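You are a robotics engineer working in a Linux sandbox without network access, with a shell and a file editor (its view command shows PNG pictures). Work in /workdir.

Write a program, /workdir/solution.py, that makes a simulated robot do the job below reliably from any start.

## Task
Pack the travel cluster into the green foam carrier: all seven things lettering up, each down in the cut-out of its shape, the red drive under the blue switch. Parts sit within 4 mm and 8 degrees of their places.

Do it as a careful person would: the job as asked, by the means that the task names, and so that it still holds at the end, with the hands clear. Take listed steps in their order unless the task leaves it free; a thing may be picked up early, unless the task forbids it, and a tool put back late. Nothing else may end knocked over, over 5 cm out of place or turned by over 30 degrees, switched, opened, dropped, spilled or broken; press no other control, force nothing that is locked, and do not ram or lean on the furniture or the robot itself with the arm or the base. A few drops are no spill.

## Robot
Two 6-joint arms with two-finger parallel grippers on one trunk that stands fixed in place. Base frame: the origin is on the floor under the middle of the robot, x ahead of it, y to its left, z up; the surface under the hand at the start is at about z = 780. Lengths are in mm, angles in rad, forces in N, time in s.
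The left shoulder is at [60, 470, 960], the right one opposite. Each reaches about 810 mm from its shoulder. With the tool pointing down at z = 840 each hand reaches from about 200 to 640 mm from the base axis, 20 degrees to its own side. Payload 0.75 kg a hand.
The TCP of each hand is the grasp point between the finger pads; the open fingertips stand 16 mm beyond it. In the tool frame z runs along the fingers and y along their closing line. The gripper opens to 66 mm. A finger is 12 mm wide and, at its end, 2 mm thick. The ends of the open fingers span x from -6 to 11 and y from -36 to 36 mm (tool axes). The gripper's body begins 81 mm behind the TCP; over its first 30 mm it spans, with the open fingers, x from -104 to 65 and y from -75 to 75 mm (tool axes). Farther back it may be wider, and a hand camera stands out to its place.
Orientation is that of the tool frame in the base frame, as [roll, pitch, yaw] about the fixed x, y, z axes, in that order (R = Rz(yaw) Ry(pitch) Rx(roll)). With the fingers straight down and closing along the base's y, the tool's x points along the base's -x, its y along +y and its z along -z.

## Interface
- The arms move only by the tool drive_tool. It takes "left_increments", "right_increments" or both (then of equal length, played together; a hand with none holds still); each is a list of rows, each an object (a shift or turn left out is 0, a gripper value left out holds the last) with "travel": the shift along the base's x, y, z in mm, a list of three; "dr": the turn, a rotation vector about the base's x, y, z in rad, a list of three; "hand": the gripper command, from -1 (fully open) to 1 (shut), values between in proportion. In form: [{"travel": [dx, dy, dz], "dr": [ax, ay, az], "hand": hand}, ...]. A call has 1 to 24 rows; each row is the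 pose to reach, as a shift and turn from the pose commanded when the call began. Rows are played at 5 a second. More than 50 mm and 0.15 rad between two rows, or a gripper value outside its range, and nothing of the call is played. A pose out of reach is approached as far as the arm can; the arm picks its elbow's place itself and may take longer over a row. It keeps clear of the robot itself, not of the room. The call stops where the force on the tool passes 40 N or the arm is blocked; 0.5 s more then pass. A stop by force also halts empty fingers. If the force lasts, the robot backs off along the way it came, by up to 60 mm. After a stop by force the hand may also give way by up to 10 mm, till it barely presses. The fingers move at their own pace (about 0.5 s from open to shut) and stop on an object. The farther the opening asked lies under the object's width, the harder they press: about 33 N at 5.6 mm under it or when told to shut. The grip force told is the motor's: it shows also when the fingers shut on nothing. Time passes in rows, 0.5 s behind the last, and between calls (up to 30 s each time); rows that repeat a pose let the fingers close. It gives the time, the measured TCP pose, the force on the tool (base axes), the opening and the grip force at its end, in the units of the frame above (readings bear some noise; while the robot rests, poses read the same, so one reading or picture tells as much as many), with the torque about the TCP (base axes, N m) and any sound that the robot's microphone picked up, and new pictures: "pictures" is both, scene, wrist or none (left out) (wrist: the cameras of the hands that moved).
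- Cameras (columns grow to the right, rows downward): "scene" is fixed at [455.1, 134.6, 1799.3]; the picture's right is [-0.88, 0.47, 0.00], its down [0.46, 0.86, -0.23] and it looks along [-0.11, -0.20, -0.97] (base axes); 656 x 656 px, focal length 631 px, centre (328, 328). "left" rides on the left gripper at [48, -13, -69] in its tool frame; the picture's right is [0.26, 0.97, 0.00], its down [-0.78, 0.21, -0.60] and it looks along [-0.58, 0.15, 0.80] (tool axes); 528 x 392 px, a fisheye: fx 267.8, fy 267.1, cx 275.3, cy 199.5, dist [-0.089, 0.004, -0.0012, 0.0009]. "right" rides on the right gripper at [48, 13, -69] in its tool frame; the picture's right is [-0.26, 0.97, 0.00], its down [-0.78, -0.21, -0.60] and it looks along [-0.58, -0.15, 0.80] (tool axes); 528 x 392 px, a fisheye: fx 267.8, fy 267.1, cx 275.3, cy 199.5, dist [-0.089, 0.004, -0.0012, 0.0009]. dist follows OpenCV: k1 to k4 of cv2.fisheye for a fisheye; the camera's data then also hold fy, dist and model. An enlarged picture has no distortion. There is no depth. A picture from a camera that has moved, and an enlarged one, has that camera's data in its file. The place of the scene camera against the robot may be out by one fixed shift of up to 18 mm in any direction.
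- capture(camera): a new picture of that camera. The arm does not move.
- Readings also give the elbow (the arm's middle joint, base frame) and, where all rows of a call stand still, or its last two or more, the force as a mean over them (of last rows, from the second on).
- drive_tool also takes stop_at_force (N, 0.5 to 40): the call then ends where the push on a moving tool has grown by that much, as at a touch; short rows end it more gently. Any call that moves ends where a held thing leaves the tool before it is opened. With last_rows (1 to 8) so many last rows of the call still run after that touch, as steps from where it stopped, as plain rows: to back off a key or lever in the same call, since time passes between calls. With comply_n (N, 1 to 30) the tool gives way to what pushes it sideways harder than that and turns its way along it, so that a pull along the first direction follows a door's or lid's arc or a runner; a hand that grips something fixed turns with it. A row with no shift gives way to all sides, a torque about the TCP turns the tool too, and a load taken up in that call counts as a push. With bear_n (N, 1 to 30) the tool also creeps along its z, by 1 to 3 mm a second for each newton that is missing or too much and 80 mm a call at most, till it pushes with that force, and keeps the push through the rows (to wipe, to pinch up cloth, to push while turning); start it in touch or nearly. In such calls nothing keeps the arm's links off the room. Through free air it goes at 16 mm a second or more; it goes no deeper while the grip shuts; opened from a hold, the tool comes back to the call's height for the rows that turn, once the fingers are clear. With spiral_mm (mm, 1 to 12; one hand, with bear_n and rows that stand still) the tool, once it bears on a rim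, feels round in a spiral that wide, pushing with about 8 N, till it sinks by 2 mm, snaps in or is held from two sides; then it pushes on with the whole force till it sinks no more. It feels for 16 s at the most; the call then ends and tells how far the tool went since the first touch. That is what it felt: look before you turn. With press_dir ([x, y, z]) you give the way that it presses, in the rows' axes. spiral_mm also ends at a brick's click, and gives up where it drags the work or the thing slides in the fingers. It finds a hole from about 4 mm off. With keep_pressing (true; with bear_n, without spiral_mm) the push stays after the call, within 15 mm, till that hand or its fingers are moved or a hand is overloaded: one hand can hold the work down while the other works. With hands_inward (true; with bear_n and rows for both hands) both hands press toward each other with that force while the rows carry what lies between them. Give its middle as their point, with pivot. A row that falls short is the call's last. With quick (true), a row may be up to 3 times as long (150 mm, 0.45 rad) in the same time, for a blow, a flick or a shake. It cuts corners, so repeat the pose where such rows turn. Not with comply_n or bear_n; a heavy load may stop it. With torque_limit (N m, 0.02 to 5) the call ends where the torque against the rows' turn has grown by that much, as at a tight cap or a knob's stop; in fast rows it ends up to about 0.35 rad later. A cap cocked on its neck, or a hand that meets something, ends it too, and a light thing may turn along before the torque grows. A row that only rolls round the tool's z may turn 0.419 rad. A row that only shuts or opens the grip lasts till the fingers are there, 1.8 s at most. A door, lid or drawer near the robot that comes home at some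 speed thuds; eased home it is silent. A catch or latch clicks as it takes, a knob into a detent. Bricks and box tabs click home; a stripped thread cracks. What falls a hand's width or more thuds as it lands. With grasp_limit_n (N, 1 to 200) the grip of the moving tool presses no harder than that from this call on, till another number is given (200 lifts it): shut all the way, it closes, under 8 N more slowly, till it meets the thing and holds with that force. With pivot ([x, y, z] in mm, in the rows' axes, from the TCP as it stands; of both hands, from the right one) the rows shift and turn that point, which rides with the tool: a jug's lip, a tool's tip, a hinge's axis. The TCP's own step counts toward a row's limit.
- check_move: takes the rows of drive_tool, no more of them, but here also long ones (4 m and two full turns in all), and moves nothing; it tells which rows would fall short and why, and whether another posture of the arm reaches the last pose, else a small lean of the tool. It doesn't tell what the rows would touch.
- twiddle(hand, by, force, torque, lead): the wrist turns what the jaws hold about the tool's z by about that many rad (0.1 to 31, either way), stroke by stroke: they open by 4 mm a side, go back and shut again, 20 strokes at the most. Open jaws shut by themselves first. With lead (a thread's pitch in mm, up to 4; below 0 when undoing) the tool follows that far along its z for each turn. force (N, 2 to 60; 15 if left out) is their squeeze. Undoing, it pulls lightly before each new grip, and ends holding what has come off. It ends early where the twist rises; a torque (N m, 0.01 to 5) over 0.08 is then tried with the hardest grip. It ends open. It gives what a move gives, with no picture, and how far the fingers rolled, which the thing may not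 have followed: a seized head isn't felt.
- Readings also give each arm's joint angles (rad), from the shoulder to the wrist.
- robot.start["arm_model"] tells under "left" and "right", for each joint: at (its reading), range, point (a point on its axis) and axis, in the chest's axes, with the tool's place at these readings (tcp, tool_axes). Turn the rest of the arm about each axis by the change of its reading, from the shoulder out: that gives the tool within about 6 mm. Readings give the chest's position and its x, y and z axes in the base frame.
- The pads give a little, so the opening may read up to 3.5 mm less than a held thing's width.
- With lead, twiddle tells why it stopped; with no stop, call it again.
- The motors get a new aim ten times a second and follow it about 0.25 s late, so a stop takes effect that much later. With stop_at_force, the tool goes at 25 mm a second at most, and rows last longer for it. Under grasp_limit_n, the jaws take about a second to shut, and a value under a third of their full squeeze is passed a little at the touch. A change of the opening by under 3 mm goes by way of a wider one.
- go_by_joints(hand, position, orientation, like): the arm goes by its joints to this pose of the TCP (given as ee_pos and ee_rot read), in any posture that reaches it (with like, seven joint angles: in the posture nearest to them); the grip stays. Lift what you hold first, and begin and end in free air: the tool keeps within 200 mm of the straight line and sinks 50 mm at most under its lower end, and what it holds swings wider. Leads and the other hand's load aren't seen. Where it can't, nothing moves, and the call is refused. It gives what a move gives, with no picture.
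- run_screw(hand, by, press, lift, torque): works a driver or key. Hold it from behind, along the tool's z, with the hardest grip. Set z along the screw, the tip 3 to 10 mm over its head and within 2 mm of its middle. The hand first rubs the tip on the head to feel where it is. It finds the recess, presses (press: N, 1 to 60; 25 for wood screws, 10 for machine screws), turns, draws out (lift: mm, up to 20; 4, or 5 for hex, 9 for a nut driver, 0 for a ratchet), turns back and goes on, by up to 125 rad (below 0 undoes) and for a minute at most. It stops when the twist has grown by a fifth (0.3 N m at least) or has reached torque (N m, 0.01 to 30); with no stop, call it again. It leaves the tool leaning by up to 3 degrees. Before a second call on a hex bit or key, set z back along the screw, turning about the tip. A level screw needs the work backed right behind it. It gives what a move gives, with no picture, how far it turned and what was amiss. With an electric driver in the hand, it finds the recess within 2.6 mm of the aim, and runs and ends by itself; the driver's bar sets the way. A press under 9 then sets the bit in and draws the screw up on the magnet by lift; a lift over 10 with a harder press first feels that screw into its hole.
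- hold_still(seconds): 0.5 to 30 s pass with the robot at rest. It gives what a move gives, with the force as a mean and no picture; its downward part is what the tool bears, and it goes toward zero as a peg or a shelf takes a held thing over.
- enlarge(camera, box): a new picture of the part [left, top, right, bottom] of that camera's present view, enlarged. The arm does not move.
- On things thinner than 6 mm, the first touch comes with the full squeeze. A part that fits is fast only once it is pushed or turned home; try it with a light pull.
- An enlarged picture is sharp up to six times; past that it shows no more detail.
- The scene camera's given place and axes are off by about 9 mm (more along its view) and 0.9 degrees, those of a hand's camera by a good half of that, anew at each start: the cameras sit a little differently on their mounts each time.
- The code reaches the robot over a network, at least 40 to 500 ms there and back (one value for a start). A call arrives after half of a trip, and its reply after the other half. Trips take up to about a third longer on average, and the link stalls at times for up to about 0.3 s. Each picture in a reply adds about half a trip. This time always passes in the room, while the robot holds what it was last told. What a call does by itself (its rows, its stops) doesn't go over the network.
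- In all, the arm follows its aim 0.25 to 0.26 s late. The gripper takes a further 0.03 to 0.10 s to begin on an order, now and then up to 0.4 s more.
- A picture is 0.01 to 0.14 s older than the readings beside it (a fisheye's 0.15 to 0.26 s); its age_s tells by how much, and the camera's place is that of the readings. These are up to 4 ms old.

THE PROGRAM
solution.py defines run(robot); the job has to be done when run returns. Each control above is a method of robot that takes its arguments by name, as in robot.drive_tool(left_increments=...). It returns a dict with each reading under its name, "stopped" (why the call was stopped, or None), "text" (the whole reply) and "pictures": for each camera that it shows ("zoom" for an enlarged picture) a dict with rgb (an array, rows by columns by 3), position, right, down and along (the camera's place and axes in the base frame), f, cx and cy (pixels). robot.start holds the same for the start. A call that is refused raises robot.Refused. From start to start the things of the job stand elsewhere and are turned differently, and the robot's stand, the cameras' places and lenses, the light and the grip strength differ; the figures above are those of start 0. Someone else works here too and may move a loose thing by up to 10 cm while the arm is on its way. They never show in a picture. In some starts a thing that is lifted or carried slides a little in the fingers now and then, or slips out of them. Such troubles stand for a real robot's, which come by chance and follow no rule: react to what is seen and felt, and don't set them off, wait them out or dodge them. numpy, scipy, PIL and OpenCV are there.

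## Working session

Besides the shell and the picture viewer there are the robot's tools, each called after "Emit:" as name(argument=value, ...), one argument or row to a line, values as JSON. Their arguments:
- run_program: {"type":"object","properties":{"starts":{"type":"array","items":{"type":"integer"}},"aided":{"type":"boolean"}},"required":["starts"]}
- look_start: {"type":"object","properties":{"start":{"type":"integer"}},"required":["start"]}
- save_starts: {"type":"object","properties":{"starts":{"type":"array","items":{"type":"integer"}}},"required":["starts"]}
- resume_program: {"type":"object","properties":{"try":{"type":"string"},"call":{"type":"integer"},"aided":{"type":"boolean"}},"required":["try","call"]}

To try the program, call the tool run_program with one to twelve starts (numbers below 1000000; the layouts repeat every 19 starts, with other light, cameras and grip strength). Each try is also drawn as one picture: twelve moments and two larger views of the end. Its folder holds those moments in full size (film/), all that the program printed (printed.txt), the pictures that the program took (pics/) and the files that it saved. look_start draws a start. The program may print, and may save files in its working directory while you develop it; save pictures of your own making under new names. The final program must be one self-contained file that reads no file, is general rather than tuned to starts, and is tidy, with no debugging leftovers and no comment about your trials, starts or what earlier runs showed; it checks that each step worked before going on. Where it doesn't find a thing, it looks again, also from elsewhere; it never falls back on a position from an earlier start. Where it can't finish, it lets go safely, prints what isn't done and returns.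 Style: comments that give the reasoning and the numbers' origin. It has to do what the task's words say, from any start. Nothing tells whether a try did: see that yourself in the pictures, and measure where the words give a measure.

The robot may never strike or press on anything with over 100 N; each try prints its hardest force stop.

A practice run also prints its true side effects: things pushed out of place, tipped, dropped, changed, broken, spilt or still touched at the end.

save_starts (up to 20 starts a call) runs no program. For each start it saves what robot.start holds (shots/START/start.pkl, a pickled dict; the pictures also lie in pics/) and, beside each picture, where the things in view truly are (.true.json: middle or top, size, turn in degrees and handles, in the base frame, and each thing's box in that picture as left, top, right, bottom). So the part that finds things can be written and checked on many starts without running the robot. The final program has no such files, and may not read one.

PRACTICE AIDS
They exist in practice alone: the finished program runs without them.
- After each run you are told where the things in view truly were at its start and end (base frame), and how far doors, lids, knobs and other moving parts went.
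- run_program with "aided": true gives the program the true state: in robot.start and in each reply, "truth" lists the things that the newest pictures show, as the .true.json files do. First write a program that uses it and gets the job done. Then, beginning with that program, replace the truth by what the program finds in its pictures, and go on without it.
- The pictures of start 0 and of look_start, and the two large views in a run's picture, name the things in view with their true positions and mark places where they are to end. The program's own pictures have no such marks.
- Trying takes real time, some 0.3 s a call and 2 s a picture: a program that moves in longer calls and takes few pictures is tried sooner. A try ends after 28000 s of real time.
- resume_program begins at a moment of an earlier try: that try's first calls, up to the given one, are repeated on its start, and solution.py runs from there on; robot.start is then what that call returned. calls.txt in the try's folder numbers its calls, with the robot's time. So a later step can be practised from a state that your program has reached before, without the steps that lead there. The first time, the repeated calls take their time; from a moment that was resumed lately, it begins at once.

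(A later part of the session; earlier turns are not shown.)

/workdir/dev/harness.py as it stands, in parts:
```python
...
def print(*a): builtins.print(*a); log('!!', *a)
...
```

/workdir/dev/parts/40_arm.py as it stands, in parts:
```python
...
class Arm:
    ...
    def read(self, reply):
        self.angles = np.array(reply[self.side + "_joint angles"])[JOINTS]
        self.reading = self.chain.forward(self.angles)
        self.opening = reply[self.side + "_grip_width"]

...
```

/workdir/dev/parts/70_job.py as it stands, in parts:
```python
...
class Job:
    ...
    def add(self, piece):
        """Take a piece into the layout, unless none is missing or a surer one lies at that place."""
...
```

Emit:
run_program(
  starts=[7,10,15,25,5,9],
)

```text
start 7: the program ran to its end; ended at 262 s after 98 calls; force stops 0; side effects: none; picture: runs/025_start7/film.png
truly, at the start (base frame, mm): green foam carrier middle [527.0, 67.0, 797.0], turned -34.0 degrees; red pocket drive middle [389.0, -188.0, 788.0], turned 67.0 degrees; blue pocket switch middle [512.0, 312.0, 791.0], turned 106.0 degrees; white slim node middle [377.0, 308.0, 791.0], turned 105.0 degrees; white slim node middle [554.0, -194.0, 791.0], turned -20.0 degrees; orange battery middle [438.0, -402.0, 792.0], turned -55.0 degrees; black charger middle [348.0, -362.0, 794.0], turned 41.0 degrees; yellow puck aerial middle [305.0, -187.0, 791.0], turned 161.0 degrees; foam wedge middle [556.0, -313.0, 789.0], turned -90.0 degrees; router lead usb plug middle [715.0, -140.0, 784.0], turned 37.0 degrees
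truly, at the end (base frame, mm): green foam carrier middle [527.0, 67.0, 797.0], turned -34.0 degrees; red pocket drive middle [389.0, -188.0, 788.0], turned 67.0 degrees; blue pocket switch middle [512.0, 312.0, 791.0], turned 106.0 degrees; white slim node middle [377.0, 308.0, 791.0], turned 105.0 degrees; white slim node middle [554.0, -194.0, 791.0], turned -20.0 degrees; orange battery middle [438.0, -402.0, 792.0], turned -55.0 degrees; black charger middle [348.0, -362.0, 794.0], turned 41.0 degrees; yellow puck aerial middle [306.0, -124.0, 791.0], turned 147.0 degrees
the yellow aerial lies otherwise than was planned for
the yellow aerial lies otherwise than was planned for
test over: flat again
Not packed: red drive, blue switch, white node, white node, orange battery, black charger, yellow aerial

start 10: the program ran to its end; ended at 82 s after 36 calls; force stops 0; side effects: none; picture: runs/025_start10/film.png
truly, at the start (base frame, mm): green foam carrier middle [376.0, 142.0, 797.0], turned -89.0 degrees; red pocket drive middle [327.0, -323.0, 788.0], turned -176.0 degrees; blue pocket switch middle [464.0, 400.0, 791.0], turned 130.0 degrees; white slim node middle [295.0, 397.0, 791.0], turned -159.0 degrees; white slim node middle [534.0, -39.0, 791.0], turned 55.0 degrees; orange battery middle [449.0, -174.0, 792.0], turned -160.0 degrees; black charger middle [453.0, -333.0, 794.0], turned -163.0 degrees; yellow puck aerial middle [335.0, -151.0, 791.0], turned 143.0 degrees; foam wedge middle [556.0, -213.0, 789.0], turned -90.0 degrees; router lead usb plug middle [715.0, -40.0, 784.0], turned 37.0 degrees
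truly, at the end (base frame, mm): green foam carrier middle [376.0, 142.0, 797.0], turned -89.0 degrees; red pocket drive middle [327.0, -323.0, 788.0], turned -176.0 degrees; blue pocket switch middle [464.0, 400.0, 791.0], turned 130.0 degrees; white slim node middle [295.0, 397.0, 791.0], turned -159.0 degrees; white slim node middle [604.0, 4.0, 791.0], turned 55.0 degrees; orange battery middle [449.0, -174.0, 792.0], turned -160.0 degrees; black charger middle [453.0, -333.0, 794.0], turned -163.0 degrees; yellow puck aerial middle [335.0, -151.0, 791.0], turned 143.0 degrees
truly, parts that move: charge level button slides from 0 (shut) to 1 (open) mm: -0 at the start, -0 to -0 on the way, -0 at the end
the white node is no longer where it was
test over: nothing odd seen
Not packed: red drive, blue switch, white node, white node, orange battery, black charger, yellow aerial

start 15: the program ran to its end; ended at 205 s after 88 calls; force stops 0; side effects: none; picture: runs/025_start15/film.png
truly, at the start (base frame, mm): green foam carrier middle [443.0, -27.0, 797.0], turned -85.0 degrees; red pocket drive middle [302.0, -321.0, 788.0], turned 114.0 degrees; blue pocket switch middle [336.0, 220.0, 791.0], turned -132.0 degrees; white slim node middle [284.0, 89.0, 791.0], turned -96.0 degrees; white slim node middle [480.0, -509.0, 791.0], turned 85.0 degrees; orange battery middle [473.0, -288.0, 792.0], turned 70.0 degrees; black charger middle [368.0, -432.0, 794.0], turned 49.0 degrees; yellow puck aerial middle [293.0, -53.0, 791.0], turned 161.0 degrees; foam wedge middle [556.0, -413.0, 789.0], turned -90.0 degrees
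truly, at the end (base frame, mm): green foam carrier middle [443.0, -27.0, 797.0], turned -85.0 degrees; red pocket drive middle [323.0, -338.0, 788.0], turned 179.0 degrees; blue pocket switch middle [336.0, 220.0, 791.0], turned -132.0 degrees; white slim node middle [284.0, 89.0, 791.0], turned -96.0 degrees; white slim node middle [480.0, -509.0, 791.0], turned 85.0 degrees; orange battery middle [473.0, -288.0, 792.0], turned 70.0 degrees; black charger middle [368.0, -432.0, 794.0], turned 49.0 degrees; yellow puck aerial middle [293.0, -53.0, 791.0], turned 161.0 degrees
truly, parts that move: charge level button slides from 0 (shut) to 1 (open) mm: -0 at the start, -0 to -0 on the way, -0 at the end
the red drive lies otherwise than was planned for
test over: flat again
Not packed: red drive, blue switch, white node, white node, orange battery, black charger, yellow aerial

start 25: the program ran to its end; ended at 226 s after 102 calls; force stops 0; side effects: none; picture: runs/025_start25/film.png
truly, at the start (base frame, mm): green foam carrier middle [440.0, 234.0, 797.0], turned -179.0 degrees; red pocket drive middle [308.0, 65.0, 788.0], turned -118.0 degrees; blue pocket switch middle [443.0, 395.0, 791.0], turned -131.0 degrees; white slim node middle [294.0, 404.0, 791.0], turned 122.0 degrees; white slim node middle [350.0, -45.0, 791.0], turned 108.0 degrees; orange battery middle [466.0, 69.0, 792.0], turned 25.0 degrees; black charger middle [447.0, -223.0, 794.0], turned 35.0 degrees; yellow puck aerial middle [313.0, -362.0, 791.0], turned 43.0 degrees; foam wedge middle [556.0, -263.0, 789.0], turned -90.0 degrees; router lead usb plug middle [715.0, -90.0, 784.0], turned 37.0 degrees; thin foam sliver middle [620.0, -316.0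, 781.0], turned -90.0 degrees
truly, at the end (base frame, mm): green foam carrier middle [441.0, 233.0, 797.0], turned -178.0 degrees; red pocket drive middle [423.0, 208.0, 793.0], turned -179.0 degrees; blue pocket switch middle [443.0, 395.0, 791.0], turned -131.0 degrees; white slim node middle [294.0, 404.0, 791.0], turned 122.0 degrees; white slim node middle [350.0, -45.0, 791.0], turned 108.0 degrees; orange battery middle [466.0, 109.0, 792.0], turned 2.0 degrees; black charger middle [447.0, -223.0, 794.0], turned 35.0 degrees; yellow puck aerial middle [313.0, -362.0, 791.0], turned 43.0 degrees
truly, parts that move: charge level button slides from 0 (shut) to 1 (open) mm: -0 at the start, -0 to -0 on the way, -0 at the end
the orange battery lies otherwise than was planned for
the orange battery lies otherwise than was planned for
the orange battery lies otherwise than was planned for
test over: flat again
Not packed: blue switch, white node, white node, orange battery, black charger, yellow aerial

start 5: the program ran to its end; ended at 274 s after 101 calls; force stops 0; side effects: none; picture: runs/025_start5/film.png
truly, at the start (base frame, mm): green foam carrier middle [489.0, 34.0, 797.0], turned 166.0 degrees; red pocket drive middle [434.0, -290.0, 788.0], turned -174.0 degrees; blue pocket switch middle [483.0, 348.0, 791.0], turned -75.0 degrees; white slim node middle [421.0, 228.0, 791.0], turned -142.0 degrees; white slim node middle [330.0, -172.0, 791.0], turned -80.0 degrees; orange battery middle [262.0, -135.0, 792.0], turned 76.0 degrees; black charger middle [328.0, -260.0, 794.0], turned -98.0 degrees; yellow puck aerial middle [403.0, -376.0, 791.0], turned 68.0 degrees; foam wedge middle [556.0, -263.0, 789.0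], turned -90.0 degrees; router lead usb plug middle [715.0, -90.0, 784.0], turned 37.0 degrees; router power lead middle [735.0, -328.0, 796.0]
truly, at the end (base frame, mm): green foam carrier middle [489.0, 34.0, 797.0], turned 166.0 degrees; red pocket drive middle [410.0, -245.0, 788.0], turned -108.0 degrees; blue pocket switch middle [483.0, 348.0, 791.0], turned -75.0 degrees; white slim node middle [421.0, 228.0, 791.0], turned -142.0 degrees; white slim node middle [330.0, -172.0, 791.0], turned -80.0 degrees; orange battery middle [262.0, -135.0, 792.0], turned 76.0 degrees; black charger middle [328.0, -260.0, 794.0], turned -98.0 degrees; yellow puck aerial middle [403.0, -376.0, 791.0], turned 68.0 degrees
truly, parts that move: charge level button slides from 0 (shut) to 1 (open) mm: -0 at the start, -0 to -0 on the way, -0 at the end
the red drive lies otherwise than was planned for
the red drive lies otherwise than was planned for
test over: flat again
Not packed: red drive, blue switch, white node, white node, orange battery, black charger, yellow aerial

start 9: the program ran to its end; ended at 94 s after 41 calls; force stops 0; side effects: none; picture: runs/025_start9/film.png
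truly, at the start (base frame, mm): green foam carrier middle [510.0, 17.0, 797.0], turned -2.0 degrees; red pocket drive middle [520.0, -163.0, 788.0], turned -17.0 degrees; blue pocket switch middle [437.0, 181.0, 791.0], turned 143.0 degrees; white slim node middle [314.0, 230.0, 791.0], turned -149.0 degrees; white slim node middle [413.0, -173.0, 791.0], turned -50.0 degrees; orange battery middle [482.0, -405.0, 792.0], turned 125.0 degrees; black charger middle [308.0, -190.0, 794.0], turned 118.0 degrees; yellow puck aerial middle [435.0, -283.0, 791.0], turned -24.0 degrees; foam wedge middle [556.0, -413.0, 789.0], turned -90.0 degrees
truly, at the end (base frame, mm): green foam carrier middle [510.0, 17.0, 797.0], turned -2.0 degrees; red pocket drive middle [520.0, -163.0, 788.0], turned -17.0 degrees; blue pocket switch middle [440.0, 183.0, 791.0], turned 147.0 degrees; white slim node middle [314.0, 230.0, 791.0], turned -149.0 degrees; white slim node middle [413.0, -173.0, 791.0], turned -50.0 degrees; orange battery middle [482.0, -405.0, 792.0], turned 125.0 degrees; black charger middle [308.0, -190.0, 794.0], turned 118.0 degrees; yellow puck aerial middle [435.0, -283.0, 791.0], turned -24.0 degrees
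truly, parts that move: charge level button slides from 0 (shut) to 1 (open) mm: -0 at the start, -0 to -0 on the way, -0 at the end
the left arm was stopped: stopped in row 10 (left hand): the held thing left the tool; the commanded pose is now the measured one
test over: nothing odd seen
Not packed: red drive, blue switch, white node, white node, orange battery, black charger, yellow aerial
```

```bash
cd /workdir; for s in 7 10 15 25 5 9; do echo "--- $s"; grep -E "^==|^!!|lettered" runs/025_start$s/log.txt | cut -c1-130 | head -40; done; grep -B12 -A3 "left the tool" runs/025_start9/log.txt | cut -c1-200; grep survey runs/025_start10/log.txt | cut -c1-330
```

```text
--- 7
== turn yellow aerial [50. 50. 23.] from [ 305.1 -189.4  780. ] to [ 290. -176.] 90 right lean -35 t=33 cpu=4 mem=180
        lettered yellow aerial True 0.056 vis 0.71
!! the yellow aerial lies otherwise than was planned for
== turn yellow aerial [50. 50. 23.] from [ 330.7 -123.3  780. ] to [ 306. -112.] -90 left lean -35 t=51 cpu=6 mem=180
        lettered yellow aerial True 0.060 vis 1.00
        lettered yellow aerial True 0.096 vis 1.00
== turn yellow aerial [23. 50. 50.] from [ 306. -112.  780.] to [ 306. -128.] 0 right lean 55 t=110 cpu=9 mem=208
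!! UPSET DONE yellow aerial 0 2
== relay yellow aerial from [ 303.4 -129.1  780. ] to [ 303.4 -129.1] right lean -0 t=159 cpu=11 mem=208
        lettered yellow aerial False 0.002 vis 1.00
!! the yellow aerial lies otherwise than was planned for
== turn yellow aerial [50. 50. 23.] from [ 305.9 -125.6  780. ] to [ 306. -128.] 90 right lean -35 t=174 cpu=13 mem=208
        lettered yellow aerial False 0.005 vis 1.00
        lettered yellow aerial False 0.005 vis 1.00
== turn yellow aerial [23. 50. 50.] from [ 306. -128.  780.] to [ 306. -128.] 68 left lean 55 t=224 cpu=15 mem=208
!! test over: flat again
!! Not packed: red drive, blue switch, white node, white node, orange battery, black charger, yellow aerial
--- 10
== turn white node [80. 38. 22.] from [535.4 -38.9 780. ] to [530. -48.] 112 right lean -29 t=36 cpu=4 mem=182
!! the white node is no longer where it was
!! upset: no step
!! UPSET DONE white node 1 0
== relay white node from [294.5 398.1 780. ] to [294.5 398.1] left lean -0 t=59 cpu=8 mem=182
        lettered white node True 0.172 vis 1.00
        lettered white node True 0.189 vis 1.00
!! test over: nothing odd seen
!! Not packed: red drive, blue switch, white node, white node, orange battery, black charger, yellow aerial
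--- 15
== turn red drive [72. 44. 16.] from [ 303.2 -312.4  780. ] to [ 322. -320.] -90 right lean -29 t=37 cpu=4 mem=183
        lettered red drive True 0.121 vis 1.00
        lettered red drive True 0.129 vis 1.00
== turn red drive [16. 44. 72.] from [ 322. -320.  780.] to [ 322. -320.] 68 right lean 61 t=74 cpu=6 mem=183
!! UPSET DONE red drive 0 2
== relay red drive from [ 323.  -321.6  780. ] to [ 323.  -321.6] right lean -0 t=121 cpu=8 mem=183
        lettered red drive False 0.002 vis 1.00
!! the red drive lies otherwise than was planned for
== turn red drive [72. 44. 16.] from [ 322.2 -323.2  780. ] to [ 322. -336.] -90 right lean -29 t=131 cpu=10 mem=183
        lettered red drive False 0.002 vis 1.00
        lettered red drive False 0.004 vis 1.00
== turn red drive [16. 44. 72.] from [ 322. -336.  780.] to [ 322. -336.] 0 right lean 61 t=183 cpu=12 mem=183
!! test over: flat again
!! Not packed: red drive, blue switch, white node, white node, orange battery, black charger, yellow aerial
--- 25
== turn orange battery [97. 24. 24.] from [463.1  70.7 780. ] to [466.  80.] 68 left lean -29 t=31 cpu=5 mem=183
        lettered orange battery True 0.080 vis 0.97
        lettered orange battery True 0.092 vis 0.91
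== turn orange battery [24. 24. 97.] from [466.  80. 780.] to [450.  64.] -158 left lean 61 t=84 cpu=7 mem=183
        lettered orange battery True 0.038 vis 1.00
!! the orange battery lies otherwise than was planned for
== turn orange battery [24. 24. 97.] from [467.  89. 780.] to [450.  80.] 158 left lean 61 t=103 cpu=9 mem=183
        lettered orange battery True 0.052 vis 1.00
!! the orange battery lies otherwise than was planned for
!! upset: no step
!! UPSET DONE orange battery 1 1
== pack red drive from [303.9  67.9 780. ] left lean -0 t=122 cpu=12 mem=183
        lettered red drive True 0.098 vis 1.00
        lettered red drive True 0.089 vis 1.00
        lettered red drive True 0.101 vis 1.00
== turn orange battery [24. 24. 97.] from [473.3 100.4 780. ] to [466.  96.] 180 left lean 61 t=188 cpu=15 mem=183
        lettered orange battery False 0.005 vis 1.00
!! the orange battery lies otherwise than was planned for
== turn orange battery [24. 24. 97.] from [468.8  91.3 780. ] to [466.  96.] 180 left lean 61 t=210 cpu=16 mem=183
        lettered orange battery True 0.037 vis 1.00
        lettered orange battery True 0.034 vis 1.00
!! test over: flat again
!! Not packed: blue switch, white node, white node, orange battery, black charger, yellow aerial
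--- 5
== turn red drive [72. 44. 16.] from [ 433.7 -284.   780. ] to [ 450. -288.] 135 right lean -29 t=40 cpu=4 mem=182
        lettered red drive True 0.103 vis 1.00
        lettered red drive True 0.121 vis 1.00
== turn red drive [44. 16. 72.] from [ 450. -288.  780.] to [ 450. -288.] 180 right lean 61 t=94 cpu=7 mem=182
!! the red drive lies otherwise than was planned for
== turn red drive [44. 16. 72.] from [ 430.1 -276.6  780. ] to [ 418. -256.] 112 right lean 61 t=113 cpu=9 mem=182
!! UPSET DONE red drive 1 2
== turn red drive [72. 16. 44.] from [ 426.5 -248.5  780. ] to [ 418. -256.] 135 right lean -29 t=165 cpu=11 mem=182
== turn red drive [16. 44. 72.] from [ 418. -256.  780.] to [ 450. -272.] -135 right lean 61 t=221 cpu=14 mem=182
!! the red drive lies otherwise than was planned for
== turn red drive [16. 44. 72.] from [ 396.2 -243.4  780. ] to [ 418. -256.] -113 right lean 61 t=240 cpu=16 mem=182
!! test over: flat again
!! Not packed: red drive, blue switch, white node, white node, orange battery, black charger, yellow aerial
--- 9
== relay blue switch from [436.4 180.  780. ] to [434. 176.] left lean -0 t=38 cpu=4 mem=183
        lettered blue switch True 0.108 vis 1.00
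        lettered blue switch True 0.108 vis 1.00
!! the left arm was stopped: stopped in row 10 (left hand): the held thing left the tool; the commanded pose is now the measured o
!! upset: no step
!! UPSET DONE blue switch 1 0
== relay blue switch from [438.8 181.7 780. ] to [438.8 181.7] left lean -0 t=66 cpu=7 mem=183
        lettered blue switch True 0.116 vis 1.00
        lettered blue switch True 0.108 vis 1.00
!! test over: nothing odd seen
!! Not packed: red drive, blue switch, white node, white node, orange battery, black charger, yellow aerial
      #5 S yellow aerial at [ 432.2 -283.6  779.9] yaw -1.9 tilt 0.1 moved [-0.3 -1.1 -0.1  0.   0.1 -1.9] q 1.00 133 n1
  survey carrier [508.5  16.1] -2.2 [('aerial', 432.0, -284.0, 780.0, -2), ('drive', 517.0, -164.0, 780.0, 163), ('node', 410.0, -173.0, 780.0, 130), ('switch[94. 56. 23.]', 436.0, 180.0, 780.0, 142),
== relay blue switch from [436.4 180.  780. ] to [434. 176.] left lean -0 t=38 cpu=4 mem=183
    go left [439.7 177.4 884. ] miss [ 3.5 -2.7  9.1 -0.8 -0.7 -0.1] open 66.0 
      #6 W blue switch[94. 56. 23.] at [436.2 179.1 778.6] yaw 142.5 tilt 0.7 moved [-0.4  0.8 -1.4  0.4 -0.6  0.2] q 0.99 221 n1
        lettered blue switch True 0.108 vis 1.00
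    go left [440.2 176.5 833.5] miss [ 0.1 -1.4 -0.2 -0.2 -0.1  0.1] open 66.0 
      #7 W blue switch[94. 56. 23.] at [435.7 179.6 779.1] yaw 142.8 tilt 0.3 moved [ 0.7 -0.1  0.5 -0.3  0.3  0.3] q 1.00 224 n1
        lettered blue switch True 0.108 vis 1.00
    go left [439.2 177.  808. ] miss [-0.4 -0.2 -1.4  0.3  0.1  0.2] open 66.0 
    go left [438.8 177.9 830. ] miss [ 1.3  0.   4.  -0.4 -0.4  0.1] open 55.4 
      #8 W blue switch[94. 56. 23.] at [434.7 180.6 797.3] yaw 142.8 tilt 1.0 moved [-0.8 -0.8  1.2 -0.8  0.5 -0.2] q 0.96 184 n1
!! the left arm was stopped: stopped in row 10 (left hand): the held thing left the tool; the commanded pose is now the measured one
    go left [440.5 175.8 937.3] miss [-0.8  0.3  4.3 -0.3 -0.5 -0. ] open 8.0 
    go left [ 224.1  516.9 1116.1] miss [-2.2  1.7 -9.   1.3  0.9 -0. ] open 66.0 
      #9 S carrier at [508.5  16.1 814.1] yaw -2.2 tilt 0.3 moved [-0.  -0.   0.1  0.3  0.2 -0. ] q 1.00 602 n1
  survey carrier [377.9 141.7] -89.2 [('node', 535.0, -39.0, 780.0, 55), ('battery', 452.0, -173.0, 780.0, 20), ('switch', 465.0, 400.0, 780.0, 129), ('charger', 456.0, -330.0, 780.0, 18), ('aerial', 339.0, -150.0, 780.0, -10), ('drive', 331.0, -320.0, 780.0, 7), ('node', 294.0, 398.0, 780.0, 21)] clutter 345 packed 0
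  survey carrier [377.9 141.7] -89.2 [('node[80. 38. 22.]', 535.0, -39.0, 780.0, 55), ('battery', 452.0, -173.0, 780.0, 20), ('switch', 465.0, 400.0, 780.0, 129), ('charger', 456.0, -330.0, 780.0, 18), ('aerial', 339.0, -150.0, 780.0, -10), ('drive', 331.0, -320.0, 780.0, 7), ('node', 294.0, 398.0, 780.0, 21)] clutter 344 packed
  survey carrier [377.9 141.7] -89.2 [('node', 605.0, 4.0, 780.0, 55), ('battery', 452.0, -173.0, 780.0, 20), ('switch', 465.0, 400.0, 780.0, 129), ('charger', 456.0, -330.0, 780.0, 18), ('aerial', 339.0, -150.0, 780.0, -10), ('drive', 331.0, -320.0, 780.0, 7), ('node', 294.0, 398.0, 780.0, 21)] clutter 349 packed 0
  survey carrier [377.9 141.7] -89.2 [('node', 605.0, 4.0, 780.0, 55), ('battery', 452.0, -173.0, 780.0, 20), ('switch', 465.0, 400.0, 780.0, 129), ('charger', 456.0, -330.0, 780.0, 18), ('aerial', 339.0, -150.0, 780.0, -10), ('drive', 331.0, -320.0, 780.0, 6), ('node', 294.0, 398.0, 780.0, 21)] clutter 346 packed 0
  survey carrier [377.9 141.7] -89.2 [('node', 605.0, 4.0, 780.0, 55), ('battery', 452.0, -173.0, 780.0, 20), ('switch', 465.0, 400.0, 780.0, 129), ('aerial', 339.0, -150.0, 780.0, -10), ('charger', 456.0, -330.0, 780.0, 17), ('drive', 331.0, -320.0, 780.0, 6), ('node', 294.0, 398.0, 780.0, 21)] clutter 347 packed 0
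```

```bash
cd /workdir/runs; cat > ../dev/ends.py <<'EOF'
import sys, cv2, numpy as np, glob
# last scene picture of each run, cropped to the work area
ims=[]
for r in sys.argv[2:]:
    f=sorted(glob.glob(r+'/film/*.png'))
    f=[x for x in f if 'scene' in x] or f
    im=cv2.imread(f[-1]); cv2.putText(im,r.split('/')[-1],(4,18),0,0.6,(255,255,255),2); ims.append(cv2.resize(im,(656,656)))
n=int(sys.argv[1])
while len(ims)%n: ims.append(ims[0]*0)
cv2.imwrite('/tmp/a.png',np.vstack([np.hstack(ims[i:i+n]) for i in range(0,len(ims),n)]))
EOF
ls 025_start7/film; python3 ../dev/ends.py 3 025_start7 025_start15 025_start25 025_start5 024_start0 024_start22
```

```text
00_0s.png
01_14s.png
02_32s.png
03_42s.png
04_66s.png
05_84s.png
06_106s.png
07_133s.png
08_162s.png
09_187s.png
10_237s.png
11_262s.png
```

View /tmp/a.png

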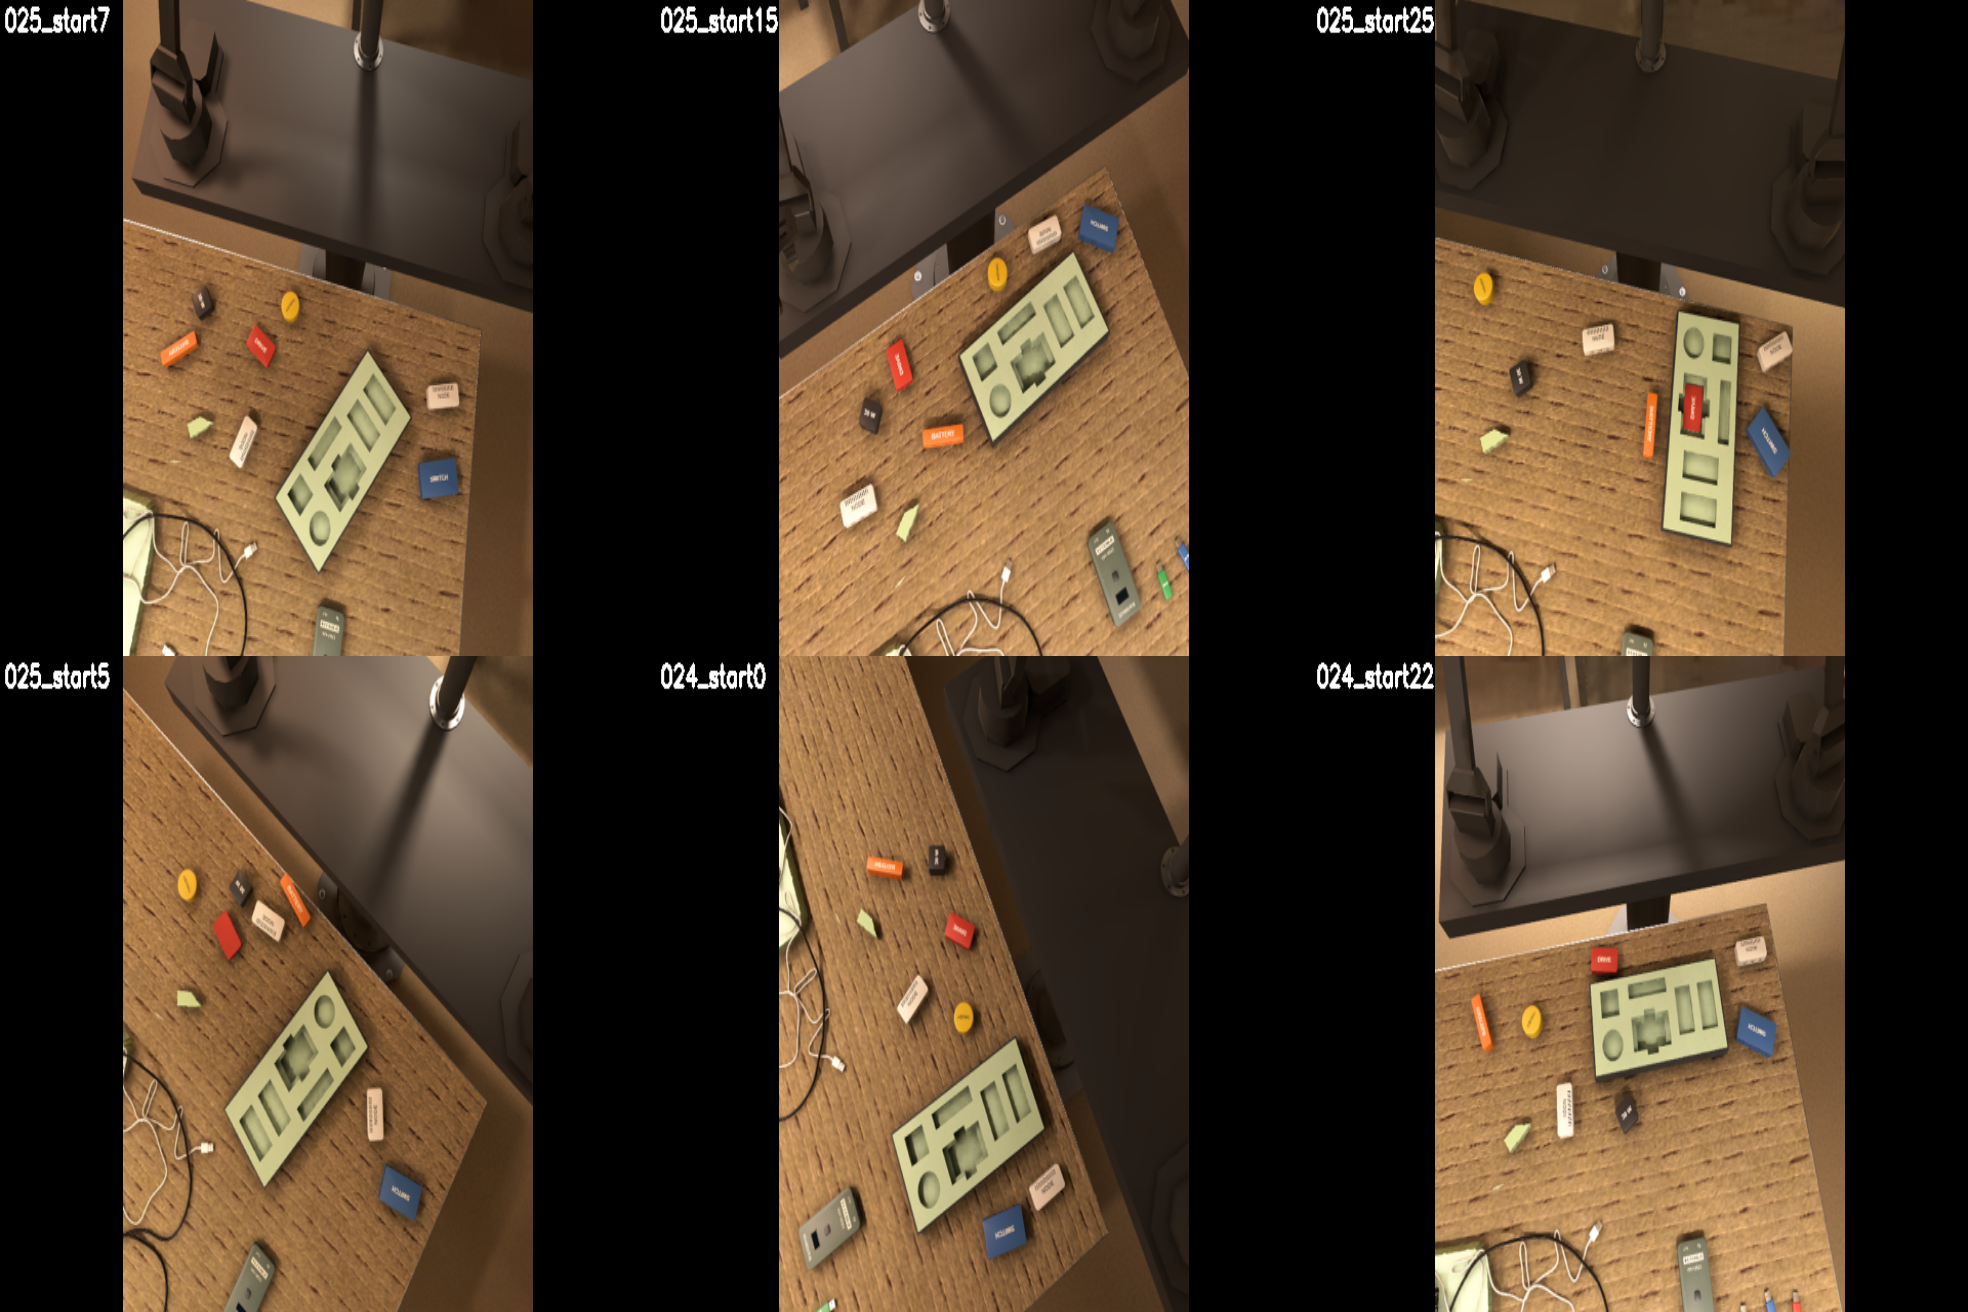

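```bash
cd /workdir/dev; cp -r parts parts_025; awk 'length>120{print FILENAME": "FNR": "length": "$0}' parts/*.py; python3 - <<'EOF'
import re,glob,ast
src=''.join(open(f).read() for f in sorted(glob.glob('parts/[1-9]*.py')))
t=ast.parse(src)
names=set()
for n in ast.walk(t):
    if isinstance(n,(ast.FunctionDef,ast.ClassDef)): names.add(n.name)
    if isinstance(n,ast.Name) and isinstance(n.ctx,ast.Store): names.add(n.id)
    if isinstance(n,ast.Attribute) and isinstance(n.ctx,ast.Store): names.add(n.attr)
    if isinstance(n,ast.arg): names.add(n.arg)
print([n for n in names if len(re.findall(r'\b'+n+r'\b',src))<2])
print([n.name for n in ast.walk(t) if isinstance(n,(ast.FunctionDef,ast.ClassDef)) and not ast.get_docstring(n) and n.end_lineno-n.lineno>5])
EOF
```

```text
parts/40_arm.py: 47: 121:         upper = np.arctan2(norm(wrist[..., :2]), wrist[..., 2]) - np.arccos((a * a + span ** 2 - b * b) / (2 * a * span))
parts/60_plan.py: 342: 122:                 first = {pocket: option.cost < np.minimum(option.later + 1.5, NEVER) for pocket, option in chosen.items()}
parts/60_plan.py: 345: 124:                 sums = totals + sum(np.where(first[pocket], option.cost, option.later) for pocket, option in chosen.items())
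parts/70_job.py: 70: 126:                 near = find_carrier(self.overlook(arm, apply(rough, [along, 0, 0]), height), rough, 120, spread(15, 10, 3, 6))
parts/70_job.py: 96: 125:         return [piece for rank, piece in enumerate(found) if not any(same_place(piece, other, 35) for other in found[:rank])]
parts/70_job.py: 305: 129:             cost = (room_cost(points, [piece for piece in layout.packed_pieces(layout.carrier) if piece.kind is not DRIVE]).max()
[]
['rounded_ring', 'Planner', 'Job', 'run', '__init__', '__init__', '__init__', 'project', '__init__', 'edges', 'starts', '__init__', '__init__', '__init__', 'see_piece', 'take', 'lift', 'pack', 'carry', 'attempt', 'put_carrier_back']
```

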